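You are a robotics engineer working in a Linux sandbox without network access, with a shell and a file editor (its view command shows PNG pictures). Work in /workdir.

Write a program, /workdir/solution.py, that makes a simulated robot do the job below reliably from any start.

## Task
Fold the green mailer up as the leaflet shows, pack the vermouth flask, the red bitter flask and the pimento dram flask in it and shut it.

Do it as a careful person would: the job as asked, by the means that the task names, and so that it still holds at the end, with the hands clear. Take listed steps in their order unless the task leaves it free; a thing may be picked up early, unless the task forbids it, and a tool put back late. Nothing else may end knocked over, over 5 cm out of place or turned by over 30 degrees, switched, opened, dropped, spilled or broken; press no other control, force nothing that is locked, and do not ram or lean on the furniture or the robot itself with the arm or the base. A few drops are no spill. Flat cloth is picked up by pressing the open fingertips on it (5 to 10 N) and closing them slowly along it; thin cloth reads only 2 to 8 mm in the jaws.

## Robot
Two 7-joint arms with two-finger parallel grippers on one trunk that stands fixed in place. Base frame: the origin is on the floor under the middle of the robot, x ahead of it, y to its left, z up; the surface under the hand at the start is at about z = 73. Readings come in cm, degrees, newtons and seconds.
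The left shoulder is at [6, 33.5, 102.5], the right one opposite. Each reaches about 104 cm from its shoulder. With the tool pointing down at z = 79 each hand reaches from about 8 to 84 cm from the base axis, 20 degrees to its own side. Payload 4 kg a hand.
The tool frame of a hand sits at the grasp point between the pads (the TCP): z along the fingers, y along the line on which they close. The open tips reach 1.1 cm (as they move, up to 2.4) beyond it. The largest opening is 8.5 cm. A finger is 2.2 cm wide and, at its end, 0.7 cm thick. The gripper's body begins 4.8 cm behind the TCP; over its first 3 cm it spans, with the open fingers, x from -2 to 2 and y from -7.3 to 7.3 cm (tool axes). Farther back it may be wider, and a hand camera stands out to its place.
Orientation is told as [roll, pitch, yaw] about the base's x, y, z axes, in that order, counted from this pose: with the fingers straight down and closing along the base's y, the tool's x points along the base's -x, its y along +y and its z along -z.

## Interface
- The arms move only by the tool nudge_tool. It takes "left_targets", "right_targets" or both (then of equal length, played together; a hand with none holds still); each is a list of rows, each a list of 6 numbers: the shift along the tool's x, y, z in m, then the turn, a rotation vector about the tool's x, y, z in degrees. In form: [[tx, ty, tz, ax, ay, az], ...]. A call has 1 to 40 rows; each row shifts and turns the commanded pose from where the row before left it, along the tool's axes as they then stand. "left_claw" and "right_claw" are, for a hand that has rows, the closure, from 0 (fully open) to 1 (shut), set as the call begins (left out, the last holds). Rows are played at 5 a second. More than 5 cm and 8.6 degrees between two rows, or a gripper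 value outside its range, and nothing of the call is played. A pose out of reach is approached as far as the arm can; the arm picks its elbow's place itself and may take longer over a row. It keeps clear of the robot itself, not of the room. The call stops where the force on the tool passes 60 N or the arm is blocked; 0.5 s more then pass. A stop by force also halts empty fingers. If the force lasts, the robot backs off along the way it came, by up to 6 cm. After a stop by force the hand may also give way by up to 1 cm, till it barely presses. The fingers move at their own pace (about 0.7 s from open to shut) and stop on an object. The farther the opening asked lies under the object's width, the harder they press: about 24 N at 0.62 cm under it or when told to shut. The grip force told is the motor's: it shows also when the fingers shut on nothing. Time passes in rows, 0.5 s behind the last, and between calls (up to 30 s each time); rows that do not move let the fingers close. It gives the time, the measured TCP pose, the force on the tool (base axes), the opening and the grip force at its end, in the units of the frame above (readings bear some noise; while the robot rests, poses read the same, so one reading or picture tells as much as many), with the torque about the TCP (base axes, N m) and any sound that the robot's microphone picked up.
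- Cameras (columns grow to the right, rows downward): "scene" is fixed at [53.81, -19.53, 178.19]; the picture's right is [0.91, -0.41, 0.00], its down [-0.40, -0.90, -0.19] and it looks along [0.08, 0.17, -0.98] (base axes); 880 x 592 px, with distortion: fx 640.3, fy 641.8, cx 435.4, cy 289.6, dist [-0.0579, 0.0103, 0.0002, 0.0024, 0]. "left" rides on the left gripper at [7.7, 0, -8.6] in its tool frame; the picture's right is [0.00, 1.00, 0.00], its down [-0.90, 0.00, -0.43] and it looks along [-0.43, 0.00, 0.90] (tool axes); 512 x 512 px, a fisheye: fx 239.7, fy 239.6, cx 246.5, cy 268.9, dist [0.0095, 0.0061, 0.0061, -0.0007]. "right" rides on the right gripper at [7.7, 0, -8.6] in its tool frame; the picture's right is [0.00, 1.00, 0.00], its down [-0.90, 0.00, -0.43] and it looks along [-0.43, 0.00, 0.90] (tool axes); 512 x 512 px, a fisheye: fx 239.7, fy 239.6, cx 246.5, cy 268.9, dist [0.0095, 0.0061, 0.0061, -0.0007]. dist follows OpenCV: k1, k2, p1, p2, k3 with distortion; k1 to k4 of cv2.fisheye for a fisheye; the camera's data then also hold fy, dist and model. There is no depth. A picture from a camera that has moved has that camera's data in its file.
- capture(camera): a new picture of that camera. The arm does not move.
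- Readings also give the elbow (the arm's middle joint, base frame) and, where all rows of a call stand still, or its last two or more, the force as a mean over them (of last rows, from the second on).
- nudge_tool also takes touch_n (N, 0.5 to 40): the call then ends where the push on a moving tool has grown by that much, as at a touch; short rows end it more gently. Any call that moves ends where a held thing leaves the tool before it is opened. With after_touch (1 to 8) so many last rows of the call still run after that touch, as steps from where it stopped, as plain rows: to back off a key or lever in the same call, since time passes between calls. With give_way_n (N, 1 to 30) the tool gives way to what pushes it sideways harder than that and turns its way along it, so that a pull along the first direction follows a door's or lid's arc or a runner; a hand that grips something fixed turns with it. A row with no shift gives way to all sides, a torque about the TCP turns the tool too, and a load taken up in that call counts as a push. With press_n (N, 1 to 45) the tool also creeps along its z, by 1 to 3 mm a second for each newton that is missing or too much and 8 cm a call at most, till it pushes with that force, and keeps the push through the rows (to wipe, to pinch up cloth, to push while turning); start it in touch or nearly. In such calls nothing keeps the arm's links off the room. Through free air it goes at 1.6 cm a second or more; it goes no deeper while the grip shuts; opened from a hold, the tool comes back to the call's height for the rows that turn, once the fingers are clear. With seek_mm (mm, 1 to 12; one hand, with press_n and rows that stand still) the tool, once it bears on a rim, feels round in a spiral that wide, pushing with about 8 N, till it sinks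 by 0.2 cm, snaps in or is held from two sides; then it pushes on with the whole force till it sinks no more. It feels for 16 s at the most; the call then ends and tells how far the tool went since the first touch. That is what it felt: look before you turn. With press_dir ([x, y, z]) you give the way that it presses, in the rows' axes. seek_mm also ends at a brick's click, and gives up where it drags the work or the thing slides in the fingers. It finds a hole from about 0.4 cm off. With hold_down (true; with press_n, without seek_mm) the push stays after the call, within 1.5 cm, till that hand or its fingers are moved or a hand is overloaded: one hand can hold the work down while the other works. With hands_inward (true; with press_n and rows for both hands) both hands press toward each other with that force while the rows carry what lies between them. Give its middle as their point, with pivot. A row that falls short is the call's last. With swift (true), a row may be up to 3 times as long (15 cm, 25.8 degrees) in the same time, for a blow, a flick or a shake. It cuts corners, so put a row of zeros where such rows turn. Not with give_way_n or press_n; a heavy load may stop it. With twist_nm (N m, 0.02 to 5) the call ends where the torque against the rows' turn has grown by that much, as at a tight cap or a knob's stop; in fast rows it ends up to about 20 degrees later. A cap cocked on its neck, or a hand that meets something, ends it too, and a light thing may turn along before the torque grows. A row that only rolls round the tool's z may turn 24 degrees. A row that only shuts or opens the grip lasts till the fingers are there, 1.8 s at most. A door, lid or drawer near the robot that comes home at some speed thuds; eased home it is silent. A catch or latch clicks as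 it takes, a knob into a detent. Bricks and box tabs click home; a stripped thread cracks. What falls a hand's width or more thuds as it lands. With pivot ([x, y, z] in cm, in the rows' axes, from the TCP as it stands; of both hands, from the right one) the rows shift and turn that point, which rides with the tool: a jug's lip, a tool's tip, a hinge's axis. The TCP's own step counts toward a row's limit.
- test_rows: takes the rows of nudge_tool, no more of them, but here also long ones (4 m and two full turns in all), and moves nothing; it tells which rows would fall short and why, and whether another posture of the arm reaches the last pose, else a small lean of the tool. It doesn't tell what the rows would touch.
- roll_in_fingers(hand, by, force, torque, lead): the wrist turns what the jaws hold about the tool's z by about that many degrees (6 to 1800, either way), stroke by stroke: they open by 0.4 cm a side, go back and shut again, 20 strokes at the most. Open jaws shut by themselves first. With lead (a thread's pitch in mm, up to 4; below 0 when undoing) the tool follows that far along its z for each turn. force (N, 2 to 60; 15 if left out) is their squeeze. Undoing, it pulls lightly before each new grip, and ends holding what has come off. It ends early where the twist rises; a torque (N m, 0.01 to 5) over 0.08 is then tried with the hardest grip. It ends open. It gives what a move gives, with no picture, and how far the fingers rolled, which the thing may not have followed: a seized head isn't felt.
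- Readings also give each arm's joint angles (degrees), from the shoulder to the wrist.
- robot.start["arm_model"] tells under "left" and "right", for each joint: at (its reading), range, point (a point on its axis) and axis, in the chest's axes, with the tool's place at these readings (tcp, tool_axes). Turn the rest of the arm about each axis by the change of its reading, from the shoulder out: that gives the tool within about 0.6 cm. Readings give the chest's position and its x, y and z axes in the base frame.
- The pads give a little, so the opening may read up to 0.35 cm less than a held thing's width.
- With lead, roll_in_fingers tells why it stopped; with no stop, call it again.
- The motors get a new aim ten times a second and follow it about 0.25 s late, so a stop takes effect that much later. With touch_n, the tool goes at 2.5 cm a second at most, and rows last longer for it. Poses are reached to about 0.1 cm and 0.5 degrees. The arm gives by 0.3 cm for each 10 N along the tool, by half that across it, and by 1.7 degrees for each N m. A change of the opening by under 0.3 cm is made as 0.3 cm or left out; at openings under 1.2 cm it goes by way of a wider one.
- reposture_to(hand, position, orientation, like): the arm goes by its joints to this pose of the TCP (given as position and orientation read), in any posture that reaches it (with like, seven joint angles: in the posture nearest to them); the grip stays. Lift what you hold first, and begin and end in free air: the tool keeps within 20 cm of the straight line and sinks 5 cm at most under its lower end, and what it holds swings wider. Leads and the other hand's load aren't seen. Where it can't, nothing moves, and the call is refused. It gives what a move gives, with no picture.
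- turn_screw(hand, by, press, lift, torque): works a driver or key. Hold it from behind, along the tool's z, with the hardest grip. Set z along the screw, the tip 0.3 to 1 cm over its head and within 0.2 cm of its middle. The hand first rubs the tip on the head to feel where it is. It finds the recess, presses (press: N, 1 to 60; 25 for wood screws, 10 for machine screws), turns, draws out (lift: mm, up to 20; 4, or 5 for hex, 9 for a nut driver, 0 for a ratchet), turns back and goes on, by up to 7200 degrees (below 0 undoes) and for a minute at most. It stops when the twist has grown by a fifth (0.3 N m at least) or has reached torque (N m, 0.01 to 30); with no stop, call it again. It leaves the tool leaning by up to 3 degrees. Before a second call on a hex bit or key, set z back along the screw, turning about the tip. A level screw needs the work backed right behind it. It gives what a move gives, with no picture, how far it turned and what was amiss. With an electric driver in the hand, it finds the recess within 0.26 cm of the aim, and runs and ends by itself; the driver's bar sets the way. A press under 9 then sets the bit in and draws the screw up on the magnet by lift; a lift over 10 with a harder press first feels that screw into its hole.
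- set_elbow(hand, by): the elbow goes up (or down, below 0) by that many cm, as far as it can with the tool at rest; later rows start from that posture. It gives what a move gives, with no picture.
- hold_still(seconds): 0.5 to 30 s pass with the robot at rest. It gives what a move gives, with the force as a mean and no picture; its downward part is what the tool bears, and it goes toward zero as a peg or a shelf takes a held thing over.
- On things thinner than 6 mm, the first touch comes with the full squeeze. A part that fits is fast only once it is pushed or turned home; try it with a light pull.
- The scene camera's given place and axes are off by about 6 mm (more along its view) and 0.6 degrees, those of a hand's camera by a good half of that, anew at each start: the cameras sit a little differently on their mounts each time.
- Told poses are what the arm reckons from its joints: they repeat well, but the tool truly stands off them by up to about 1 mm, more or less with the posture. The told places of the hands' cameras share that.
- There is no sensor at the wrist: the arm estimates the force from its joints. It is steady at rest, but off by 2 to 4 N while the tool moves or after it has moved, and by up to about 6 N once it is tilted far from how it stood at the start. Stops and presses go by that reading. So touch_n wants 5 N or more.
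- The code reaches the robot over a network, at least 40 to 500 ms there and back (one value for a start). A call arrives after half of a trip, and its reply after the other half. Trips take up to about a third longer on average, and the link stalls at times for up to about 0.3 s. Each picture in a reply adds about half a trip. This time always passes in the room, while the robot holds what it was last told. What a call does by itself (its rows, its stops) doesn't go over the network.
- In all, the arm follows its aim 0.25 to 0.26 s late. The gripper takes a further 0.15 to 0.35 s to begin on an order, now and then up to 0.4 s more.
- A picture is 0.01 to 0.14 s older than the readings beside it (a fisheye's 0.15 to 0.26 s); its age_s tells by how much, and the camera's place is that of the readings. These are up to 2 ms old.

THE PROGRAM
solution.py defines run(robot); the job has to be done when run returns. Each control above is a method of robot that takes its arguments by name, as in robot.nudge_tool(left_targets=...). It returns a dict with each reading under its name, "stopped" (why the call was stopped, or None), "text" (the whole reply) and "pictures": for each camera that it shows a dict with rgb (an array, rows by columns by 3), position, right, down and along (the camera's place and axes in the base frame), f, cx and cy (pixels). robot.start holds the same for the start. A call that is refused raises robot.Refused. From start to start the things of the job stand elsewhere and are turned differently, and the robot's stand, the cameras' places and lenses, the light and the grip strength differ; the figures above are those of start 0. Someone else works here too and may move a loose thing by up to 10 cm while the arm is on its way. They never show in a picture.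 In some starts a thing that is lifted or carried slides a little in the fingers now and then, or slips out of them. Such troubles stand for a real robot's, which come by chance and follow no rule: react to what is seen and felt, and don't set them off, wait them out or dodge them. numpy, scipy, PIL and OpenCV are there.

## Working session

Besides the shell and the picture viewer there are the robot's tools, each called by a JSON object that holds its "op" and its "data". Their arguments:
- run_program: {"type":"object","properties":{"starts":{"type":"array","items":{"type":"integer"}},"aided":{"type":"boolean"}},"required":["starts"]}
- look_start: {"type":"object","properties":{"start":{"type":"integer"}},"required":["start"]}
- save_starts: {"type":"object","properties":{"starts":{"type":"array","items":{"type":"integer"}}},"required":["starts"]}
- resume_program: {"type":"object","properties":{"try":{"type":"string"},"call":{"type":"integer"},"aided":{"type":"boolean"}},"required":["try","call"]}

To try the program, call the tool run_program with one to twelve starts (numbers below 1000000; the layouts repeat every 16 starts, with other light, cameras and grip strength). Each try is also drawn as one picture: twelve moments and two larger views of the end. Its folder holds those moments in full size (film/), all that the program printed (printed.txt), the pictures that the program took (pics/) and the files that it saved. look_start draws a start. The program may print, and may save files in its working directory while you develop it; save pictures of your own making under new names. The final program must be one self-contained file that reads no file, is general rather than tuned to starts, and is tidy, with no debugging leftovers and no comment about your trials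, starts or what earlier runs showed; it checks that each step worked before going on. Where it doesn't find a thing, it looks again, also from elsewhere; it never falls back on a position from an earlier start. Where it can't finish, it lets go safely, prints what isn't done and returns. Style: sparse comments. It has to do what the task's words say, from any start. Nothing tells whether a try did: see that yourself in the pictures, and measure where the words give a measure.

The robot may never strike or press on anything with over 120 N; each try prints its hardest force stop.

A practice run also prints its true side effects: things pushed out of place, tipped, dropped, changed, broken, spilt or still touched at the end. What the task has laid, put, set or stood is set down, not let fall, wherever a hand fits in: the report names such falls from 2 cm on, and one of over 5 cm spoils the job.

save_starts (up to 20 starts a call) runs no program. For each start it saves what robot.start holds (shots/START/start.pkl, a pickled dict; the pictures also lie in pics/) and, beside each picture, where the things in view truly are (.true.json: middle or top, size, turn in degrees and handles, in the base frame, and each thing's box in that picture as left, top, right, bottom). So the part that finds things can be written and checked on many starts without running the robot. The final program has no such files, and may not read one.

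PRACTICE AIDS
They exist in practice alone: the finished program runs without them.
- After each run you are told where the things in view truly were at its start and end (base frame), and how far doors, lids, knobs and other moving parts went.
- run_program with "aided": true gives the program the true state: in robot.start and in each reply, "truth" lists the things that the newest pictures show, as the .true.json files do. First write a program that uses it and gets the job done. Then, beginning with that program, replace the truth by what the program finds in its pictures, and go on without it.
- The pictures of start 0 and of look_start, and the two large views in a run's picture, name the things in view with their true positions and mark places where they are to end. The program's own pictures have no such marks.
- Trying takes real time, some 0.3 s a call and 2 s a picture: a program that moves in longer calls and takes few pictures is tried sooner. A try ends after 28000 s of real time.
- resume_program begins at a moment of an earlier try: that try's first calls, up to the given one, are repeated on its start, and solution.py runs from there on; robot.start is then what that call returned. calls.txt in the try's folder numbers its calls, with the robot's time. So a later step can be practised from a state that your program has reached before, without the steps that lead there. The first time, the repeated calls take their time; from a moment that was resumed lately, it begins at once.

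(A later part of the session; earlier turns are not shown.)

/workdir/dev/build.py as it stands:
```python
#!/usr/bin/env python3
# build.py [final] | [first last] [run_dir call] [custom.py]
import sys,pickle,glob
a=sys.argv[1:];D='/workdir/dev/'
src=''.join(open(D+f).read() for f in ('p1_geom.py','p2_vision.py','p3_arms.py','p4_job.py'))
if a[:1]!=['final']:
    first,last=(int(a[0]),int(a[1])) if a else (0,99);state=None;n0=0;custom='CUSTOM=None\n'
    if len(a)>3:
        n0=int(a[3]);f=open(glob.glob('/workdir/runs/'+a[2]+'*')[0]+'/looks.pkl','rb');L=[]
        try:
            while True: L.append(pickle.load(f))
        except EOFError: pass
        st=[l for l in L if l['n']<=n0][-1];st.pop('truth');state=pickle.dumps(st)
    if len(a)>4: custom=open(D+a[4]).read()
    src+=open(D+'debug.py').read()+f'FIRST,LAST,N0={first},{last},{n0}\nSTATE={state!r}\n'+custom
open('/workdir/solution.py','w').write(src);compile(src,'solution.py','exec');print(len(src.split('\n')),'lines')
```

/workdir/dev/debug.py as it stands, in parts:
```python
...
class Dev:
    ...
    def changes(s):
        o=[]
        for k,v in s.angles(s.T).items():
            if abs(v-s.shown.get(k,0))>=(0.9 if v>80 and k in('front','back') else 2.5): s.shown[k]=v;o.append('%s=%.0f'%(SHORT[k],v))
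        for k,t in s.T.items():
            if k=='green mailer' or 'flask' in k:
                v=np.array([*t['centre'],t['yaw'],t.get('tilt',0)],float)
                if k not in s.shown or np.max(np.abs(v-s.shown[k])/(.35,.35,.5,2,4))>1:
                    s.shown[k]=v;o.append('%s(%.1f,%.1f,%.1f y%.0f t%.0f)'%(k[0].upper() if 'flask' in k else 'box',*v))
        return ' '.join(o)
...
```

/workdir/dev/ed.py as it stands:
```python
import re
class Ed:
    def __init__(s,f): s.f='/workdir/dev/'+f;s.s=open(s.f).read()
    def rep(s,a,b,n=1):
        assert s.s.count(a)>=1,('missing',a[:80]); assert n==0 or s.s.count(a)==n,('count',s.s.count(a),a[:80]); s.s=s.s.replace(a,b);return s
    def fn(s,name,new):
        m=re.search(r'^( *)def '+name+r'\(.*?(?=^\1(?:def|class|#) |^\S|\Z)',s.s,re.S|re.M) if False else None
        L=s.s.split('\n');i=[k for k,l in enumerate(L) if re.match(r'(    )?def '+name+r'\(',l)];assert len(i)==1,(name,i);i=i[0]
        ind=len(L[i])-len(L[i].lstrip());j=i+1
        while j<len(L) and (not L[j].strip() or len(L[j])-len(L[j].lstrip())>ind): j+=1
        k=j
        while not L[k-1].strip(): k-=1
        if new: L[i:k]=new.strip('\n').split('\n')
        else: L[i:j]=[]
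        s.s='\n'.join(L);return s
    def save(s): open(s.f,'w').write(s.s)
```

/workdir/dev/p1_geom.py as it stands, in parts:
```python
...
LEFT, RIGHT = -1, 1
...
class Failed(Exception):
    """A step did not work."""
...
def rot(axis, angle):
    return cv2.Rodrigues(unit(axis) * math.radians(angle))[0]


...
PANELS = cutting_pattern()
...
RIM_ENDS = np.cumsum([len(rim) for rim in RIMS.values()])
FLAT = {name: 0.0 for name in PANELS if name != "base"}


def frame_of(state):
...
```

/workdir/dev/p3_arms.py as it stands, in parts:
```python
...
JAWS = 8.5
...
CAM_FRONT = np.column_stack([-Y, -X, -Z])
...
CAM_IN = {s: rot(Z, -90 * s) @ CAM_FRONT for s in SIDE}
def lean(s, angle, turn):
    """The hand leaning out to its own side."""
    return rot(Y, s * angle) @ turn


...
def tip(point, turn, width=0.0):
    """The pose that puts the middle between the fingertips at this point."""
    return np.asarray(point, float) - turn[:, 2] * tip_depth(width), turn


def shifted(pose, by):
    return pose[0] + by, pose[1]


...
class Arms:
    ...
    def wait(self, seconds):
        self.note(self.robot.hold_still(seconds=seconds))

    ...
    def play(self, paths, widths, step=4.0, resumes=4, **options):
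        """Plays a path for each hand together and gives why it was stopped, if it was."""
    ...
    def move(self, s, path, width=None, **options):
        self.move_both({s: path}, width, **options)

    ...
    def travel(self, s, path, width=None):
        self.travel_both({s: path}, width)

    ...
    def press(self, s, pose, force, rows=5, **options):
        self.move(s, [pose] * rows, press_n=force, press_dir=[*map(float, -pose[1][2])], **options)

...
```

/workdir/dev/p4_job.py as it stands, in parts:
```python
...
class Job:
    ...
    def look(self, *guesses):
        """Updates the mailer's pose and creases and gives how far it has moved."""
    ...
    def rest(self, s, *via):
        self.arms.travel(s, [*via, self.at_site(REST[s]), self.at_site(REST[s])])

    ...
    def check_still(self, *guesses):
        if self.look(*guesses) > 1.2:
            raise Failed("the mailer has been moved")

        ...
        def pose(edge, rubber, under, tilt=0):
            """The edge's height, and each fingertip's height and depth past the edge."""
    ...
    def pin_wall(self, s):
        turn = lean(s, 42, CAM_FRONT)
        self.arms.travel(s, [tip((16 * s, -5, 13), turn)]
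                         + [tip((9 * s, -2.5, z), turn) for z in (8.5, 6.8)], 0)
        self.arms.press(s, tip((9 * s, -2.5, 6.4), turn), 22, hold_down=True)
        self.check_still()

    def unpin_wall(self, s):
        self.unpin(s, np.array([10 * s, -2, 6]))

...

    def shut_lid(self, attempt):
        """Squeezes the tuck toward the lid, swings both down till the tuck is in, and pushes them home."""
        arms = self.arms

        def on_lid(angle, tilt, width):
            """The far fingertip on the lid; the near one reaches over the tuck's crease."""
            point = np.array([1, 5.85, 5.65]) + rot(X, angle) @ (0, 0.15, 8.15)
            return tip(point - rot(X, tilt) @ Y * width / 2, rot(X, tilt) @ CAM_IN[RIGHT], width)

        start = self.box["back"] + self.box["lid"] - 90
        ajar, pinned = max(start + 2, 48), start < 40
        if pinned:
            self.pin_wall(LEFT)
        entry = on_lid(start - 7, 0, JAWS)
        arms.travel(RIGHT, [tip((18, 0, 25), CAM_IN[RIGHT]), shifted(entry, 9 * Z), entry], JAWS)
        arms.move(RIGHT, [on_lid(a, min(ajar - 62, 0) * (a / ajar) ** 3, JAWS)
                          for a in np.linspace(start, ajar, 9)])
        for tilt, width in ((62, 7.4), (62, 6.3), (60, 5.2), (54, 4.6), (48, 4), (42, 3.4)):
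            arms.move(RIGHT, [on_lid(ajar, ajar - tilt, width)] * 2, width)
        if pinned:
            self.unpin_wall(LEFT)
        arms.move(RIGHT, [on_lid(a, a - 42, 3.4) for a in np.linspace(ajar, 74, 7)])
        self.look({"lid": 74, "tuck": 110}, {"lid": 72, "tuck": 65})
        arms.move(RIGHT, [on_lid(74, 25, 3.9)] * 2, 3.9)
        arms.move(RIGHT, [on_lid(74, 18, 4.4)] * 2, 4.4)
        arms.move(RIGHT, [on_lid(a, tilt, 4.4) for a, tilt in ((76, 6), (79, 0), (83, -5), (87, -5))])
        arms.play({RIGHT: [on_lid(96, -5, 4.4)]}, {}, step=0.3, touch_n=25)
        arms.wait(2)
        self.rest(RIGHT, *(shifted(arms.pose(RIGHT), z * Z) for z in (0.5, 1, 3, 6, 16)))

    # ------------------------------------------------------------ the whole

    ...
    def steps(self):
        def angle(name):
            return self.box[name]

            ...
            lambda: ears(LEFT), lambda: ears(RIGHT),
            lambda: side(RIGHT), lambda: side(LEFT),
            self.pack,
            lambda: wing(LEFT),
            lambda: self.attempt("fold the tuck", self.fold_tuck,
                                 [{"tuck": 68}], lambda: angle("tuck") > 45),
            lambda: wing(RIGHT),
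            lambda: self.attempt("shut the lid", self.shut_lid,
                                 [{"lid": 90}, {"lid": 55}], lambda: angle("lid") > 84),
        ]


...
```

```bash
cd /workdir; cat runs/043*/log.txt | cut -c1-150
```

```text
==== step 5 from call 197 [-82, 81, -107, 114, 44, 66, 155] [-48, 53, -88, 128, 53, 20, 120]
198 pin_ears:1208 l -12.9,-1.9,14.2 f1,1,1 w8.5 | F=67 B=69 lfe=90 lbe=91 rfe=95 ro=44 box(44.0,13.8,73.1 y-89 t0) V(50.4,-21.0,74.1 y-90 t0) R(49.7,-
199 pin_ears:1210 l -9.5,0.2,8.6 f-2,-1,0 w8.5 |  
200 pin_ears:1211 l -9.6,0.2,7.0 f0,1,6 w8.6 | F=70 
201 pin_ears:1213 l -9.3,0.2,7.3 f0,-0,6 w6.6 | F=81 B=80 lfe=93 lbe=95 
202 pin_ears:1213 l -9.0,0.2,7.2 f0,-0,6 w5.0 | F=87 B=87 lfe=97 lbe=99 
203 pin_ears:1210 l -9.6,0.2,9.7 f2,1,0 w5.0 | F=77 B=78 lfe=90 lbe=91 
204 pin_ears:1211 l -9.5,0.2,6.8 f-0,-1,1 w8.5 |  
205 pin_ears:1213 l -9.3,0.2,7.2 f1,0,5 w6.7 | F=85 B=85 
206 pin_ears:1214 l -9.4,0.4,7.0 f-2,0,13 w6.8 | F=90 B=86 L=-4 
## look n=209 t=410 sup 0.95 err -0.11,-0.05,0.3 F 88/90 B 85/86
210 raise_side:1188 r 23.7,-0.1,5.8 f1,0,-1 w0.0 | F=91 
211 raise_side:1189 r 14.1,-0.0,11.1 f-0,2,-1 w0.0 | rbe=94 ro=77 rt=3 
212 roll_side:1226 r 13.4,-0.1,9.4 f0,-1,-0 w5.2 | ro=86 ri=3 
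213 roll_side:1234 r 8.6,-0.1,6.8 f0,0,3 w5.3 | ro=91 rt=74 ri=12 
214 roll_side:1235 r 9.7,-0.1,7.5 f-0,1,1 w3.1 | ro=88 rt=79 ri=8 
215 roll_side:1236 r 8.7,0.0,6.7 f1,-1,4 w3.1 | rt=98 ri=19 
216 snap_tabs:1245 r 8.9,-0.1,3.5 f-3,-0,-1 w3.1 | B=88 rfe=91 rbe=90 ri=61 
217 snap_tabs:1247 r 9.6,-0.0,4.1 f2,-1,-3 w0.9 g44 | rt=71 ri=109 
218 snap_tabs:1250 r 9.6,-0.0,3.9 f7,-4,15 w0.9 g44 | ro=90 
219 snap_tabs:1250 r 9.6,-0.0,3.9 f10,-6,25 w0.9 g44 |  
220 snap_tabs:1250 r 9.6,-0.0,3.9 f13,-8,35 w0.9 g44 |  
221 snap_tabs:1252 r 9.3,-0.0,3.6 f-1,1,-2 w1.7 | rt=75 ri=104 
222 snap_tabs:1247 r 9.5,-0.1,4.1 f2,1,-4 w0.9 g44 | lbe=88 
223 snap_tabs:1250 r 9.5,0.0,3.6 f6,-1,11 w0.9 g44 |  
224 snap_tabs:1250 r 9.5,0.0,3.6 f8,-3,22 w0.9 g44 |  
225 snap_tabs:1250 r 9.5,0.0,3.6 f10,-6,30 w0.9 g44 |  
226 snap_tabs:1252 r 9.2,-0.1,3.6 f-2,1,0 w1.7 |  
227 snap_tabs:1247 r 9.5,-0.0,4.0 f-2,1,-3 w0.9 g44 | rt=77 
228 snap_tabs:1250 r 9.6,-0.0,3.7 f4,-2,10 w0.9 g44 |  
229 snap_tabs:1250 r 9.6,-0.0,3.7 f8,-6,22 w0.9 g44 |  
230 snap_tabs:1250 r 9.6,-0.0,3.7 f9,-6,31 w0.9 g45 |  
231 snap_tabs:1252 r 9.2,-0.0,3.6 f-0,-0,-1 w1.7 | ri=100 
232 snap_tabs:1256 r 10.0,-0.1,2.7 f0,-1,-1 w8.5 |  
233 snap_tabs:1257 r 10.0,-0.1,11.7 f0,2,-1 w8.5 |  
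## look n=236 t=443 sup 0.94 err -0.02,0.08,0.6 B 87/? rbe 94/90 ro 89/90 rt 52/80 ri 64/100
237 snap_tabs:1261 r 9.4,-0.1,8.7 f-1,-1,-0 w0.0 |  
238 snap_tabs:1262 r 9.3,-0.0,8.1 f7,-6,35 w0.0 | rt=94 ri=86  heard: click, click
239 snap_tabs:1263 |  
240 snap_tabs:1264 r 9.3,-0.0,8.2 f3,-3,19 w0.0 |  
241 finish_side:1275 r 22.5,-3.6,21.6 f0,0,-1 w0.0 | B=88 L=-8 
242 unpin:788 l -9.4,-0.0,7.2 f-0,-1,0 w6.6 | L=-2 LEFT
243 unpin:788 l -9.5,0.2,8.0 f0,0,0 w6.6 |  
244 unpin:789 l -21.1,-2.6,22.7 f1,0,1 w6.6 |  
## look n=247 t=460 sup 0.97 err -0.04,-0.02,0.4 B 88/? rbe 94/90 ro 89/90 rt 52/93 ri 64/86
==== step 6 from call 247 [-83, 80, -106, 114, 42, 65, 157] [-48, 50, -84, 128, 47, 16, 126]
248 pin_base:793 r 5.4,-2.0,15.0 f1,0,-1 w0.0 |  
249 pin:779 r 3.4,-1.1,3.3 f0,0,-2 w0.0 |  
250 pin:780 r 3.4,-1.0,2.9 f9,-6,35 w0.0 |  
## look n=253 t=469 sup 0.96 err -0.01,0.04,0.5 
254 lift_side:1196 l -22.9,-0.1,16.4 f1,0,-0 w5.6 |  
255 lift_edge:1068 l -23.5,-0.0,4.0 f1,-1,1 w5.6 |  
256 lift_edge:1069 l -22.9,-0.0,2.0 f1,1,0 w5.6 |  
257 lift_edge:1084 l -16.0,-0.1,11.2 f0,-1,0 w5.6 | lo=58 lt=9 li=8 
258 lift_edge:1087 l -25.3,-0.0,3.8 f2,-0,-0 w5.6 | lo=25 lt=1 li=1 
259 raise_side:1188 l -24.7,-0.0,3.6 f1,-1,-1 w0.0 |  
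260 raise_side:1189 l -12.0,-0.1,11.4 f-2,-1,1 w0.0 | lo=86 lt=7 li=6 box(44.4,13.8,73.1 y-90 t0) 
261 lift_side:1199 |  
262 lift_side:1200 l -20.9,-3.2,22.6 f-0,0,0 w0.0 | lo=45 lt=1 li=1 
263 unpin:788 r 3.5,-1.0,2.9 f3,-1,15 w0.0 |  
264 unpin:789 r 22.2,-3.5,21.8 f0,1,-2 w0.0 |  
## look n=267 t=501 sup 0.97 err 0.01,-0.02,0.6 lo 45/44
268 pin_base:793 r 5.5,-2.1,15.0 f1,-1,-2 w0.0 |  
269 pin:779 r 3.5,-1.0,3.3 f2,0,0 w0.0 |  
270 pin:780 r 3.5,-1.0,2.8 f10,-8,35 w0.0 |  
## look n=273 t=510 sup 0.95 err -0.04,0.02,0.4 
274 raise_side:1188 l -23.7,-0.0,5.8 f0,-1,0 w0.0 |  
275 raise_side:1189 l -14.0,-0.1,11.2 f-2,0,-0 w0.0 | lo=78 
276 roll_side:1226 l -13.4,-0.1,9.5 f-1,-3,-1 w5.2 | lo=87 lt=4 
277 roll_side:1234 l -8.5,-0.0,6.9 f0,-1,2 w5.2 | lo=90 lt=72 li=12 
278 roll_side:1235 l -9.6,-0.0,7.6 f1,-1,3 w3.1 | li=9 
279 roll_side:1236 l -8.6,-0.0,6.7 f-3,-1,4 w3.1 | lt=100 li=16 
280 snap_tabs:1245 l -8.8,-0.0,3.6 f3,-1,0 w3.1 | li=57 
281 snap_tabs:1247 l -9.7,0.0,4.1 f-2,-0,-5 w0.9 g44 | lt=72 li=108 
282 snap_tabs:1250 l -9.7,0.0,4.1 f-5,-3,23 w0.9 g44 |  
283 snap_tabs:1250 l -9.7,0.0,4.1 f-8,-7,38 w0.9 g44 |  
284 snap_tabs:1250 l -9.7,0.0,4.0 f-8,-8,45 w0.9 g44 | lt=78 li=102 
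285 snap_tabs:1252 l -9.3,-0.0,3.6 f-1,-0,-2 w1.8 | li=99  heard: click, click
286 snap_tabs:1256 l -9.9,-0.1,2.8 f2,1,1 w8.5 |  
287 snap_tabs:1257 l -10.0,-0.1,11.8 f1,0,0 w8.5 |  
## look n=290 t=531 sup 0.95 err -0.05,0.03,0.4 B 89/89 lo 89/90 lt 52/80 li 64/99
291 snap_tabs:1261 l -9.4,-0.1,8.9 f1,-0,0 w0.0 |  
292 snap_tabs:1262 l -9.3,-0.1,8.1 f-0,-7,35 w0.0 | B=89 lt=94 li=86 
293 snap_tabs:1263 |  
294 snap_tabs:1264 l -9.3,0.0,8.1 f1,-3,14 w0.0 |  
295 finish_side:1275 l -20.9,-3.1,22.1 f1,-2,2 w0.0 |  
296 unpin:788 r 3.6,-0.9,2.9 f4,-2,16 w0.0 |  
297 unpin:789 r 22.5,-3.5,21.7 f0,-0,-0 w0.0 |  
## look n=300 t=547 sup 0.97 err 0.01,0.01,0.5 B 89/? lo 88/90 lt 90/93 li 90/87
==== END at 300
```

```bash
cd /workdir; grep -E "==== step|## look" runs/041_start8/log.txt | sed -n '/step 8/,/step 10/p' | cut -c1-140; python3 dev/build.py 9 99 041_start8 387
```

```text
==== step 8 from call 373 [-82, 81, -106, 114, 43, 66, 156] [-48, 52, -88, 128, 54, 20, 118]
## look n=378 t=659 sup 0.95 err 0.10,-0.02,-0.2 
## look n=387 t=678 sup 0.95 err 0.12,-0.02,-0.0 lw 93/94
==== step 9 from call 387 [-82, 80, -107, 114, 42, 66, 156] [-48, 53, -88, 128, 55, 21, 117]
## look n=392 t=683 sup 0.96 err 0.10,0.01,-0.1 
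## look n=401 t=702 sup 0.96 err 0.12,0.04,-0.3 rw 93/94
==== step 10 from call 401 [-83, 79, -105, 114, 41, 65, 157] [-48, 53, -89, 128, 55, 21, 117]
1505 lines
```

{"op": "resume_program", "data": {"try": "041_start8", "call": 387, "aided": true}}

```text
start 8: the program ran to its end; ended at 776 s after 60 calls; force stops 0; side effects: none; picture: runs/044_start8/film.png
truly, at the start (base frame, cm): green mailer middle [46.5, 9.1, 73.2], turned -126.0 degrees; vermouth flask middle [37.1, -14.1, 74.2], turned -4.0 degrees; green mailer inside top [46.8, 8.9, 73.3], turned -126.0 degrees; red bitter flask middle [60.5, -10.8, 74.4], turned -115.0 degrees; pimento dram flask middle [61.8, -21.7, 74.1], turned 56.0 degrees; green mailer left outer wall middle [53.9, 19.3, 73.2], turned to -0.0 degrees (shut 90.0, open 0.0); green mailer left wall top middle [55.7, 21.8, 73.2], turned to -0.0 degrees (shut 90.0, open 0.0); green mailer left back ear middle [60.5, 13.9, 73.2], turned to -0.0 degrees (shut 90.0, open 0.0); green mailer left front ear middle [46.7, 23.9, 73.2], turned to -0.0 degrees (shut 90.0, open 0.0); green mailer left inner wall middle [57.4, 24.3, 73.2], turned to -0.0 degrees (shut 90.0, open 0.0); green mailer back wall middle [53.5, 4.1, 73.2], turned to 0.0 degrees (shut 90.0, open 0.0); green mailer front wall middle [39.5, 14.2, 73.2], turned to -0.0 degrees (shut 90.0, open 0.0); green mailer left lid wing middle [66.7, 7.7, 73.1], turned to 0.0 degrees (shut 90.0, open 0.0); green mailer lid middle [60.3, -0.9, 73.1], turned to -0.0 degrees (shut 90.0, open 0.0); green mailer right lid wing middle [54.2, -9.7, 73.1], turned to 0.0 degrees (shut 90.0, open 0.0); green mailer right outer wall middle [39.1, -1.1, 73.2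], turned to 0.0 degrees (shut 90.0, open 0.0)
truly, at the end (base frame, cm): green mailer middle [43.8, 14.2, 73.1], turned -88.0 degrees; green mailer left wall top middle [43.6, 23.7, 78.6], turned to 92.7 degrees (shut 90.0, open 0.0); green mailer right wall top middle [44.1, 4.6, 78.6], turned to 92.9 degrees (shut 90.0, open 0.0); green mailer left outer wall middle [43.5, 24.0, 75.9], turned to 89.5 degrees (shut 90.0, open 0.0); green mailer left lid wing middle [43.6, 22.7, 76.4], turned to 93.4 degrees (shut 90.0, open 0.0); green mailer left inner wall middle [43.6, 23.3, 75.9], turned to 86.5 degrees (shut 90.0, open 0.0); green mailer right outer wall middle [44.2, 4.3, 75.9], turned to 89.5 degrees (shut 90.0, open 0.0); green mailer right lid wing middle [44.1, 5.6, 76.4], turned to 93.0 degrees (shut 90.0, open 0.0); green mailer right inner wall middle [44.1, 5.0, 75.9], turned to 86.3 degrees (shut 90.0, open 0.0); green mailer lid middle [43.9, 14.2, 78.4], turned to 91.2 degrees (shut 90.0, open 0.0); green mailer front wall middle [37.9, 14.0, 75.9], turned to 89.3 degrees (shut 90.0, open 0.0); green mailer tuck flap middle [38.2, 14.0, 75.8], turned to 88.4 degrees (shut 90.0, open 0.0); green mailer back wall middle [49.7, 14.3, 75.9], turned to 91.1 degrees (shut 90.0, open 0.0)
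truly, parts that move: green mailer left outer wall turns from 90 (shut) to 0 (open) degrees: -0 at the start, -0 to 90.5 on the way, 89.5 at the end; green mailer left wall top turns from 90 (shut) to 0 (open) degrees: -0 at the start, -0.1 to 99.4 on the way, 92.7 at the end; green mailer left back ear turns from 90 (shut) to 0 (open) degrees: -0 at the start, -2 to 156.9 on the way, 90 at the end; green mailer left front ear turns from 90 (shut) to 0 (open) degrees: -0 at the start, -0 to 155.1 on the way, 89.5 at the end; green mailer left inner wall turns from 90 (shut) to 0 (open) degrees: -0 at the start, -0 to 108.8 on the way, 86.5 at the end; green mailer back wall turns from 90 (shut) to 0 (open) degrees: 0 at the start, 0 to 135.3 on the way, 91.1 at the end; green mailer front wall turns from 90 (shut) to 0 (open) degrees: -0 at the start, -0 to 131.7 on the way, 89.3 at the end; green mailer left lid wing turns from 90 (shut) to 0 (open) degrees: 0 at the start, -0.3 to 160.8 on the way, 93.4 at the end
```

```bash
cd /workdir; cat runs/044*/log.txt | cut -c1-170
```

```text
==== step 9 from call 387 [-82, 80, -107, 114, 42, 66, 156] [-48, 53, -88, 128, 55, 21, 117]
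388 pin_wall:1282 l -10.6,-2.6,8.6 f1,-0,0 w0.0 | F=89 B=89 lfe=90 lbe=90 lo=90 lt=93 li=87 lw=94 rfe=90 ro=90 rt=93 box(43.1,14.1,73.1 y-88 t0) V(43.0,19.5,74.4 y-87 t0)
389 pin_wall:1284 l -10.6,-2.7,7.6 f-1,-1,22 w0.0 |  
391 look:646 cap ri=86
## look n=392 t=683 sup 0.96 err 0.12,-0.01,-0.0 
393 fold_tuck:1317 r 7.7,6.3,20.7 f3,2,4 w5.1 |  
394 fold_tuck:1319 r 7.7,6.3,20.8 f2,3,2 w0.3 g31 |  
395 fold_tuck:1320 r 7.6,2.9,15.3 f0,1,5 w0.3 g30 | T=118 
396 fold_tuck:1321 |  
397 fold_tuck:1322 r 7.7,2.7,18.3 f2,2,2 w0.3 g30 | T=74 
398 fold_tuck:1323 r 7.7,2.7,18.3 f3,1,1 w2.1 | T=69 
399 fold_tuck:1324 r 22.7,-3.0,22.6 f-0,2,-0 w2.1 |  
400 unpin:788 l -10.6,-2.6,7.8 f1,0,3 w0.0 |  
401 unpin:789 l -20.7,-1.4,22.7 f0,-1,-1 w0.0 |  
## look n=404 t=711 sup 0.93 err 0.12,0.03,0.5 T 68/69
==== step 10 from call 404 [-83, 79, -105, 114, 41, 65, 157] [-48, 59, -94, 128, 66, 28, 106]
405 pin_wall:1282 l -10.6,-2.5,8.5 f2,1,-2 w0.0 |  
406 pin_wall:1284 l -10.6,-2.6,7.6 f-0,-1,22 w0.0 |  
## look n=409 t=716 sup 0.95 err 0.11,0.06,0.4 
410 fold_wing:1294 r 14.1,9.2,11.2 f4,4,2 w0.0 |  
411 fold_wing:1296 r 8.3,4.0,11.2 f5,-1,2 w0.0 | L=-4 rw=158 
412 fold_wing:1297 |  
413 fold_wing:1298 r 22.8,-3.3,22.7 f1,1,1 w0.0 | rw=93 
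414 unpin:788 l -10.6,-2.5,7.8 f1,1,2 w0.0 |  
415 unpin:789 l -20.6,-1.4,22.6 f-0,-0,-1 w0.0 |  
## look n=418 t=735 sup 0.91 err 0.12,0.09,0.2 rw 92/93
==== step 11 from call 418 [-83, 78, -104, 114, 40, 64, 158] [-48, 59, -94, 128, 65, 27, 108]
419 pin_wall:1282 l -10.6,-2.5,8.5 f1,1,-2 w0.0 |  
420 pin_wall:1284 l -10.5,-2.5,7.6 f-2,-1,22 w0.0 |  
## look n=423 t=739 sup 0.92 err 0.12,0.11,0.2 
424 shut_lid:1341 r 1.0,2.8,14.9 f-1,-1,1 w8.5 |  
425 shut_lid:1342 r 1.0,-4.0,13.4 f-1,2,8 w8.5 | B=91 L=44 
426 shut_lid:1345 r 1.0,-3.4,13.6 f-0,2,5 w7.5 |  
427 shut_lid:1345 r 0.9,-2.7,13.7 f-1,3,5 w6.4 |  
428 shut_lid:1345 r 1.0,-2.1,13.7 f-2,4,2 w5.2 | T=73 
429 shut_lid:1345 r 1.0,-2.2,13.7 f-3,2,4 w4.6 | T=87 
430 shut_lid:1345 r 0.9,-2.2,13.5 f-2,-0,4 w4.0 | T=99 LEFT
431 shut_lid:1345 r 0.9,-2.2,13.6 f-1,0,5 w4.1 |  
432 shut_lid:1345 r 1.0,-2.1,13.5 f-1,-2,3 w3.4 | T=113 
433 unpin:788 l -10.6,-2.5,7.9 f1,2,1 w0.0 |  
434 unpin:789 l -20.5,-1.5,22.7 f1,0,1 w0.0 |  
435 shut_lid:1348 r 1.0,-4.7,9.2 f-2,2,2 w3.5 | L=72 T=103 box(43.9,14.1,73.1 y-88 t0) V(43.6,19.5,74.4 y-87 t0) R(44.1,8.2,74.4 y-88 t0) P(44.0,13.9,74.4 y-88 t0) 
## look n=438 t=761 sup 0.94 err -0.07,0.07,-0.4 L 74/72 T 102/102
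439 shut_lid:1350 r 1.0,-4.7,9.3 f-1,0,1 w4.0 |  
440 shut_lid:1351 r 1.0,-4.7,9.4 f-1,1,1 w4.5 |  
441 shut_lid:1352 r 1.0,-4.3,8.8 f1,-0,6 w4.5 | L=84 T=95 
442 shut_lid:1353 r 1.0,-4.2,7.8 f-1,1,9 w4.5 | L=91 T=88 
443 shut_lid:1354 |  
444 shut_lid:1355 r 22.8,-3.3,22.6 f0,3,-0 w4.5 |  
## look n=447 t=775 sup 0.97 err 0.09,-0.01,-0.4 L 108/91 T 102/88
==== END at 447
```

View /workdir/runs/044_start8/film.png

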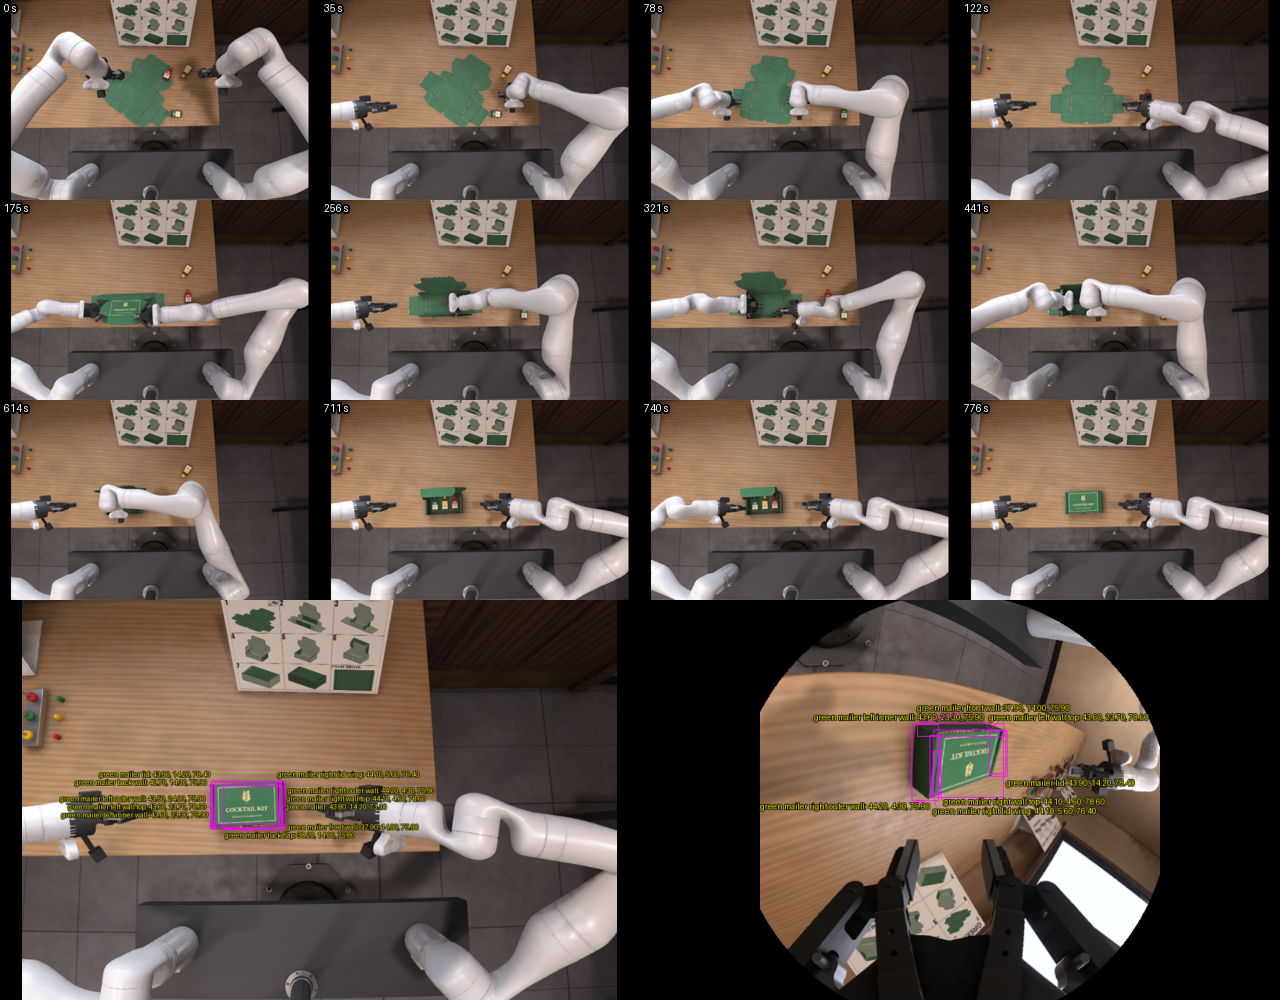

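```bash
cd /workdir; cat dev/p2_vision.py; cat dev/replay.py dev/mont.py; ls runs/044_start8/pics | tail -12
```

```text
# ---------------------------------------------------------------- pictures

def sample(image, pixels):
    pixels = pixels.astype(np.float32)
    return cv2.remap(image, pixels[..., 0], pixels[..., 1], cv2.INTER_LINEAR)


class View:
    """A picture, with its pixels told apart as green card, wood or neither."""

    def __init__(self, camera, picture, mounts):
        self.camera, self.picture, self.mounts = camera, picture, mounts
        self.place = np.array(picture["position"], float)
        self.axes = np.column_stack([picture[k] for k in ("right", "down", "along")])
        rgb = cv2.GaussianBlur(np.asarray(picture["rgb"], np.float32), (0, 0), 0.7)
        red, green, blue = np.moveaxis(np.log(rgb + 5), 2, 0)
        self.colour = np.dstack([0.35 * green, red - green, blue - green])
        warm, light = red - blue, rgb[..., 1]
        self.green = np.where(warm < 0.95, np.clip((2 * green - red - blue) / 0.66, 0, 1), 0)
        wood_warm = np.percentile(warm[(light > 55) & (self.green < 0.3)], 70)
        wood = (warm > 0.62 * wood_warm) & (warm < wood_warm + 0.3) & (self.green < 0.4)
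        self.wood = (wood & (light > 0.36 * np.median(light[wood & (light > 55)]))).astype(np.float32)
        self.votes = (self.green > 0.5) - self.wood

    def project(self, points):
        mount = self.mounts[self.camera]
        local = ((points - self.place) @ self.axes - mount[:3]) @ cv2.Rodrigues(np.radians(mount[3:]))[0]
        x, y, z = np.moveaxis(local, -1, 0)
        k = self.picture["dist"]
        if self.picture["model"] == "fisheye":
            r = np.hypot(x, y) + 1e-9
            t = np.minimum(np.arctan2(r, z), 1.5)
            t = t * (1 + t**2 * (k[0] + t**2 * (k[1] + t**2 * (k[2] + t**2 * k[3]))))
            u, v = x * t / r, y * t / r
        else:
            a, b = x / z, y / z
            q = a * a + b * b
            gain = 1 + q * (k[0] + q * (k[1] + q * k[4]))
            u = a * gain + 2 * k[2] * a * b + k[3] * (q + 2 * a * a)
            v = b * gain + 2 * k[3] * a * b + k[2] * (q + 2 * b * b)
        p = self.picture
        return np.stack([p["f"] * u + p["cx"], p["fy"] * v + p["cy"]], -1)

    def faces(self, rims):
        """Which face of the card each rim point shows to the camera."""
        points, normals = rims
        return np.sign(np.einsum("ij,ij->i", self.place - points, normals))[:, None]

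    def outline(self, rims, faces):
        return self.project(rims[0] + rims[1] * faces * CARD / 2)

    def silhouette(self, pixels):
        mask = np.zeros(self.green.shape, np.uint8)
        for ring in np.split(np.rint(pixels * 8).astype(np.int32), RIM_ENDS[:-1]):
            cv2.fillPoly(mask, [ring], 1, shift=3)
        return mask

    def agreement(self, rims):
        """Green less wood under the model, in square cm."""
        mask = self.silhouette(self.outline(rims, self.faces(rims)))
        scale = np.linalg.norm(rims[0][:RIM_ENDS[0]].mean(0) - self.place) / self.picture["f"]
        return cv2.mean(self.votes, mask)[0] * cv2.countNonZero(mask) * scale**2

    def edges(self, rims, reach):
        """Pairs points of the model's silhouette with the nearest edge from green to wood."""
        faces = self.faces(rims)
        pixels = self.outline(rims, faces)
        mask = self.silhouette(pixels).astype(np.float32)
        ahead = np.vstack([np.roll(ring, -1, 0) - np.roll(ring, 1, 0)
                           for ring in np.split(pixels, RIM_ENDS[:-1])])
        out = ahead[:, ::-1] * (-1, 1) * faces / (np.linalg.norm(ahead, axis=1, keepdims=True) + 1e-9)
        steps = np.arange(-reach - 3, reach + 3.1, 0.5)
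        lines = pixels[:, None] + steps[None, :, None] * out[:, None]
        covered, middle = sample(mask, lines), len(steps) // 2
        on_edge = (covered[:, middle + 4:middle + 7].max(1) < 0.1) & (covered[:, middle - 5] > 0.9)
        green, wood = sample(self.green, lines), sample(self.wood, lines)
        inside, outside = green[:, :-11], green[:, 11:]
        level = (inside + outside) / 2
        before, after = green[:, 5:-6] - level, green[:, 6:-5] - level
        found = (inside > 0.55) & (wood[:, 11:] > 0.9) & (before >= 0) & (after < 0)
        offset = np.where(found, steps[5:-6] + 0.5 * before / np.maximum(before - after, 1e-6), 99)
        offset = offset[np.arange(len(offset)), np.abs(offset).argmin(1)]
        paired = on_edge & (offset < 99)
        wrong = (wood[:, middle - 6] > 0.9) | (green[:, middle + 6] > 0.7)
        return {"index": np.flatnonzero(paired), "faces": faces[paired], "out": out[paired],
                "target": (pixels + offset[:, None] * out)[paired],
                "close": int(np.sum(on_edge & (np.abs(offset) < 2))),
                "wrong": int(np.sum(on_edge & wrong & (np.abs(offset) >= 2)))}


def agreement(views, state):
    rims = rims_of(state)
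    return sum(view.agreement(rims) for view in views)


def search(views, state, spans, rounds=3, pull=0.0):
    """Coarse fit: tries each free value over its span in turn. A change must gain pull a degree."""
    guess, best = state, agreement(views, state)
    for scale in 0.4 ** np.arange(rounds):
        for name, span in spans.items():
            middle = state[name]
            for change in (0.25, -0.25, 0.5, -0.5, 0.75, -0.75, 1, -1):
                trial = {**state, name: middle + change * span * scale}
                score = agreement(views, trial) - pull * sum(abs(trial[n] - guess[n]) for n in spans)
                if score > best + 0.3:
                    state, best = trial, score
    return state


def relocate(views, state):
    """Coarse fit of the pose after the mailer has been moved."""
    shifts = np.arange(-12, 13, 3)
    guesses = [{**state, "x": state["x"] + dx, "y": state["y"] + dy, "yaw": state["yaw"] + turn}
               for dx in shifts for dy in shifts for turn in (0, -20, 20)]
    return search(views, max(guesses, key=lambda guess: agreement(views, guess)),
                  {"x": 3, "y": 3, "yaw": 16}, rounds=4)


def refine(views, state, spreads, calibrate=False):
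    """Fine fit to the edges, also of the cameras' mounts if asked. Gives the state and its support."""
    names, mounts = list(spreads), views[0].mounts
    cameras = sorted({view.camera for view in views}) if calibrate else []
    start = np.array([state[n] for n in names] + [0.0] * 6 * len(cameras))
    spread = np.array([spreads[n] for n in names] + [0.3] * 6 * len(cameras))

    def unpack(values):
        for i, camera in enumerate(cameras):
            mounts[camera] = values[len(names) + 6 * i:][:6].copy()
        return {**state, **dict(zip(names, values))}

    def residuals(values):
        points, normals = rims_of(unpack(values))
        errors = np.concatenate([
            np.sum((view.outline((points[p["index"]], normals[p["index"]]), p["faces"])
                    - p["target"]) * p["out"], axis=1) for view, p in zip(views, pairs)])
        errors = errors / (1 + (errors / tolerance) ** 2) ** 0.4
        return np.concatenate([errors, (values - start) / spread])

    values = np.concatenate([start[:len(names)], *(mounts[c] for c in cameras)])
    for reach, tolerance in ((9, 4.0), (5, 2.0), (3, 1.0), (3, 1.0)):
        rims = rims_of(unpack(values))
        pairs = [view.edges(rims, reach) for view in views]
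        values = least_squares(residuals, values, x_scale=spread, max_nfev=6).x
    close, wrong = (sum(p[key] for p in pairs) for key in ("close", "wrong"))
    return unpack(values), close / (close + wrong + 10)


def grid(origin, turn, half, step):
    """Points of a plane as an image; columns run along its x, rows along its y."""
    xs, ys = (np.arange(-h, h + step / 2, step) for h in half)
    return origin + xs[None, :, None] * turn[:, 0] + ys[:, None, None] * turn[:, 1]


ROOM = grid(np.array([52.0, 8.0, TABLE]), np.eye(3), (46, 62), 0.5)


def table_map(views, layer):
    return np.max([sample(getattr(view, layer), view.project(ROOM)) for view in views], axis=0)


def find_blank(views):
    green = cv2.morphologyEx((table_map(views, "green") > 0.6).astype(np.uint8), cv2.MORPH_OPEN,
                             np.ones((9, 9), np.uint8))
    count, labels, stats, _ = cv2.connectedComponentsWithStats(green)
    if count < 2:
        return None, 0
    middle = ROOM[labels == 1 + stats[1:, cv2.CC_STAT_AREA].argmax()].mean(0)
    guesses = []
    for yaw in range(-270, 90, 10):
        x, y, _ = middle - rot(Z, yaw) @ (4.3 * Y)
        guesses.append({**FLAT, "x": x, "y": y, "yaw": yaw})
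    guesses.sort(key=lambda state: -agreement(views, state))
    found = [search(views, state, {"x": 4, "y": 4, "yaw": 10}) for state in guesses[:4]]
    best = max(found, key=lambda state: agreement(views, state))
    return refine(views, best, {"x": 3, "y": 3, "yaw": 10}, calibrate=True)


# Glass, paper, and band with cap, as View.colour gives them relative to the paper.
FLASKS = {
    "vermouth": ((-0.35, 0.15, -0.1), (0, 0, 0), (-0.2, -0.5, -0.33)),
    "red bitter": ((-0.38, 0.38, -0.08), (0, 0, 0), (-0.35, 0.9, -0.05)),
    "pimento dram": ((-0.32, 0.2, -0.15), (0, 0, 0), (-0.05, 0.18, -0.85)),
}
FLASK_TOP = 2.2
BODY = -1.15


def flask_pattern(heading, step):
    """Where a lying flask shows glass, paper and its own colour; its cap points to heading."""
    plane = grid(np.zeros(3), np.eye(3), (step * round(4.8 / step),) * 2, step) @ rot(Z, heading)
    along, across = plane[..., 0], np.abs(plane[..., 1])

    def patch(half, low, high):
        return (across <= half) & (along >= low) & (along <= high)

    colour = (patch(1.4, -0.35, 1.15) & ~patch(0.5, -0.3, 0.9)) | patch(0.7, 2.9, 4.05)
    return patch(1.95, -4.15, 1.9) & ~patch(1.6, -3.75, 1.35), patch(1.4, -3.05, -0.65), colour


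def match_flasks(view, plane, headings, kinds):
    """Best (score, middle, heading) for each kind of flask whose top lies in this plane."""
    step = np.linalg.norm(plane[0, 1] - plane[0, 0])
    image = sample(view.colour, view.project(plane))
    power = np.sum(image**2, axis=2)
    best = {kind: (0.0, None, 0.0) for kind in kinds}
    for heading in headings:
        parts = np.array(flask_pattern(heading, step), np.float32)
        areas = parts.sum((1, 2))
        sums = np.array([cv2.filter2D(image, -1, part) for part in parts])
        spread = cv2.filter2D(power, -1, parts.sum(0)) - np.sum(sums.sum(0) ** 2, axis=2) / areas.sum()
        for kind in kinds:
            look = np.array(FLASKS[kind], np.float32)
            look -= areas @ look / areas.sum()
            contrast = float(areas @ np.sum(look**2, axis=1))
            shared = np.einsum("pijc,pc->ij", sums, look)
            score = shared / np.sqrt(contrast * np.maximum(spread, 0.45 * contrast))
            at = np.unravel_index(score.argmax(), score.shape)
            if score[at] > best[kind][0]:
                best[kind] = (float(score[at]), plane[at] - FLASK_TOP * Z, float(heading))
    return best


def focus_flask(view, kind, found, reach=1.5):
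    """Sharpens a rough find."""
    _, middle, heading = found
    plane = grid(middle + FLASK_TOP * Z, np.eye(3), (5 + reach,) * 2, 0.125)
    return match_flasks(view, plane, heading + np.arange(-15, 16, 2.5), [kind])[kind]


def find_flasks(views, kinds, plane=None):
    if plane is None:
        plane = grid(np.array([50.0, 0.0, TABLE + FLASK_TOP]), np.eye(3), (36, 52), 0.4)
    best = {}
    for view in views:
        for kind, found in match_flasks(view, plane, range(0, 360, 15), kinds).items():
            found = focus_flask(view, kind, found)
            if found[0] > best.get(kind, (0.78,))[0]:
                best[kind] = found
    return best


def cells(points):
    """Column and row of points of the table in ROOM."""
    return np.rint((points[..., :2] - ROOM[0, 0, :2]) / 0.5).astype(np.int32)


def footprint(state):
    mask = np.zeros(ROOM.shape[:2], np.uint8)
    for ring in np.split(cells(rims_of(state)[0]), RIM_ENDS[:-1]):
        cv2.fillPoly(mask, [ring], 1)
    return mask


def open_table(views, state):
    """Where the table is bare or under the blank, without holes of a flask's size."""
    bare = cv2.morphologyEx((table_map(views, "wood") > 0.6).astype(np.uint8), cv2.MORPH_OPEN,
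                            np.ones((5, 5), np.uint8))
    bare = cv2.morphologyEx(bare | footprint(state), cv2.MORPH_CLOSE, np.ones((17, 17), np.uint8))
    labels = cv2.connectedComponents(bare)[1]
    column, row = cells(frame_of(state)[0])
    return (labels == labels[row, column]).astype(np.uint8)


def clearance(mask):
    """Distance in cm from each cell to the nearest cell outside the mask."""
    return 0.5 * cv2.distanceTransform(mask.astype(np.uint8), cv2.DIST_L2, 5)


# replay.py RUNGLOB [n]: re-runs Job.look on the recorded pictures with the current code
from v import *
import re,os
exec(open('/workdir/dev/p3_arms.py').read()+open('/workdir/dev/p4_job.py').read())
src=open('/workdir/dev/debug.py').read();exec(src[src.index('SHORT='):src.index('class Dev')])
def records(d):
    f=open(d+'/looks.pkl','rb');L=[]
    try:
        while True: L.append(pickle.load(f))
    except EOFError: pass
    files=sorted(p for p in glob.glob(d+'/pics/*.png') if not os.path.basename(p).startswith('000'))
    files.sort(key=lambda p:int(os.path.basename(p).split('_')[0]));i=0;T={}
    for l in L:
        l['files']=files[i:i+len(l['pics'])];i+=len(l['pics']);T={**T,**l['truth']};l['all']=T
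    return L
def load(p,mounts):
    pic=json.load(open(p[:-3]+'json'));pic['rgb']=cv2.imread(p)[:,:,::-1]
    return View(p.split('_')[-1][:-4],pic,mounts)
def redo(prev,l,box=None):
    j=Job.__new__(Job);j.arms=type('A',(),{})();j.mounts=dict(l['mounts']);j.box=dict(box or prev['box']);j.snapped=set()
    for k in l['box']:
        if k.endswith(('top','inner')) or (l['box']['right outer']>80 and k.endswith('ear')): j.box[k]=l['box'][k]
    V=[load(p,j.mounts) for p in l['files'][-3:]];j.views=lambda:V
    try: j.look(*l['guesses'])
    except Failed: pass
    return j,V
if __name__=='__main__':
    for d in sorted(glob.glob('/workdir/runs/'+sys.argv[1]+'*')):
        L=records(d);out=[]
        for prev,l in zip(L,L[1:]):
            if l['tag']!='look' or not l['guesses']: continue
            j,V=redo(prev,l);names={n for g in l['guesses'] for n in g if not n.endswith(('top','inner'))}
            o=['%s %.0f>%.0f/%.0f'%(SHORT[n],l['box'][n],j.box[n],l['all']['green mailer '+TRUE[n]]['now']) for n in sorted(names) if 'green mailer '+TRUE[n] in l['truth'] and max(abs(x[n]-l['all']['green mailer '+TRUE[n]]['now']) for x in(l['box'],j.box))>5]
            if o: out.append('n%d '%l['n']+' '.join(o))
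        print(d[-8:],'; '.join(out),flush=True)
import sys,glob,cv2,numpy as np,os
# usage: mont.py run(or -1) cols scale [crop x0,y0,x1,y1] names...
a=sys.argv[1:]
runs=sorted(glob.glob('/workdir/runs/*'))
d=runs[int(a[0])] if a[0].startswith('-') else glob.glob('/workdir/runs/'+a[0]+'*')[0]
cols=int(a[1]);sc=float(a[2]);a=a[3:]
crop=None
if ',' in a[0]: crop=[int(x) for x in a[0].split(',')];a=a[1:]
fs=[]
for n in a: fs+=sorted(glob.glob(d+'/pics/'+n+'.png')) or sorted(glob.glob(d+'/'+n))
ims=[]
for f in fs:
    im=cv2.imread(f)
    if crop: im=im[crop[1]:crop[3],crop[0]:crop[2]]
    im=cv2.resize(im,None,fx=sc,fy=sc,interpolation=cv2.INTER_CUBIC if sc>1 else cv2.INTER_AREA)
    im=(255*(im/255.)**0.75).astype(np.uint8)
    cv2.putText(im,os.path.basename(f)[:-4],(3,14),0,0.5,(0,255,255),1);ims.append(im)
H=max(i.shape[0] for i in ims);W=max(i.shape[1] for i in ims)
rows=-(-len(ims)//cols);out=np.zeros((rows*H,cols*W,3),np.uint8)
for k,im in enumerate(ims): out[k//cols*H:k//cols*H+im.shape[0],k%cols*W:k%cols*W+im.shape[1]]=im
cv2.imwrite('/workdir/pics/a.jpg',out,[1,90]);print(d,out.shape)
485_scene.json
485_scene.png
486_left.json
486_left.png
487_right.json
487_right.png
494_scene.json
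494_scene.png
495_left.json
495_left.png
496_right.json
496_right.png
```

```bash
cd /workdir; cp dev/p4_job.py dev/p4_job.v044; python3 - <<'E'
import sys; sys.path.insert(0,'dev')
from ed import Ed
e=Ed('p4_job.py')
e.fn('pin_wall','''    def pin_wall(self, s, y=-2.5):
        turn = lean(s, 42, CAM_FRONT)
        self.arms.travel(s, [tip((16 * s, -5, 13), turn)]
                         + [tip((9.1 * s, y, z), turn) for z in (8.5, 6.8)], 0)
        self.arms.press(s, tip((9.1 * s, y, 6.4), turn), 22, hold_down=True)
        self.check_still()
''')
e.fn('shut_lid','''    def shut_lid(self, attempt):
        """Squeezes the tuck toward the lid, swings both down till the tuck is in, and pushes them home."""
        arms = self.arms

        def on_lid(angle, tilt, width):
            """The far fingertip on the lid; the near one reaches over the tuck's crease."""
            point = np.array([1, 5.85, 5.65]) + rot(X, angle) @ (0, 0.15, 8.15)
            return tip(point - rot(X, tilt) @ Y * width / 2, rot(X, tilt) @ CAM_IN[RIGHT], width)

        start = self.box["back"] + self.box["lid"] - 90
        ajar = max(start + 2, 48)
        self.pin_wall(LEFT, -5.1)
        entry = on_lid(start - 7, 0, JAWS)
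        arms.travel(RIGHT, [tip((18, 0, 25), CAM_IN[RIGHT]), shifted(entry, 9 * Z), entry], JAWS)
        arms.move(RIGHT, [on_lid(a, min(ajar - 62, 0) * (a / ajar) ** 3, JAWS)
                          for a in np.linspace(start, ajar, 9)])
        for tilt, width in ((62, 7.4), (62, 6.3), (60, 5.2), (54, 4.6), (48, 4), (42, 3.3)):
            arms.move(RIGHT, [on_lid(ajar, ajar - tilt, width)] * 2, width)
        for a in np.linspace(ajar, 73, 7):
            arms.move(RIGHT, [on_lid(a, a - 42, 3.3)])
        self.unpin_wall(LEFT)
        self.look({"lid": 72, "tuck": 108}, {"lid": 72, "tuck": 65})
        if self.box["tuck"] < 88:
            raise Failed("the tuck has not gone in")
        arms.move(RIGHT, [on_lid(74, 25, 3.9)] * 2, 3.9)
        arms.move(RIGHT, [on_lid(74, 18, 4.4)] * 2, 4.4)
        arms.move(RIGHT, [on_lid(a, tilt, 4.4) for a, tilt in ((76, 6), (79, 0), (83, -5), (87, -5))])
        arms.play({RIGHT: [on_lid(99, -5, 4.4)]}, {}, step=0.3, touch_n=15)
        arms.wait(2)
        self.rest(RIGHT, *(shifted(arms.pose(RIGHT), z * Z) for z in (0.5, 1, 3, 6, 16)))
''')
e.rep('''[{"lid": 90}, {"lid": 55}], lambda: angle("lid") > 84),''','''[{"lid": 90, "tuck": 90}, {"lid": 50, "tuck": 70}], lambda: angle("lid") > 85),''')
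e.save()
e=Ed('p2_vision.py')
e.rep('''                trial = {**state, name: middle + change * span * scale}
''','''                trial = {**state, name: min(middle + change * span * scale, LIMITS.get(name, np.inf))}
''')
e.save()
e=Ed('p1_geom.py')
e.rep('''FLAT = {name: 0.0 for name in PANELS if name != "base"}
''','''FLAT = {name: 0.0 for name in PANELS if name != "base"}
LIMITS = {"lid": 91}
''')
e.save()
e=Ed('debug.py')
e.rep("(0.9 if v>80 and k in('front','back') else 2.5)","(0.9 if v>80 and k in('front','back','tuck','lid') else 2.5)")
e.rep("/(.35,.35,.5,2,4))","/((.35,.35,.5,2,4) if 'flask' in k else (.15,.15,.5,1.5,4)))")
e.save()
E
python3 dev/build.py 9 99 041_start8 387
```

```text
1507 lines
```

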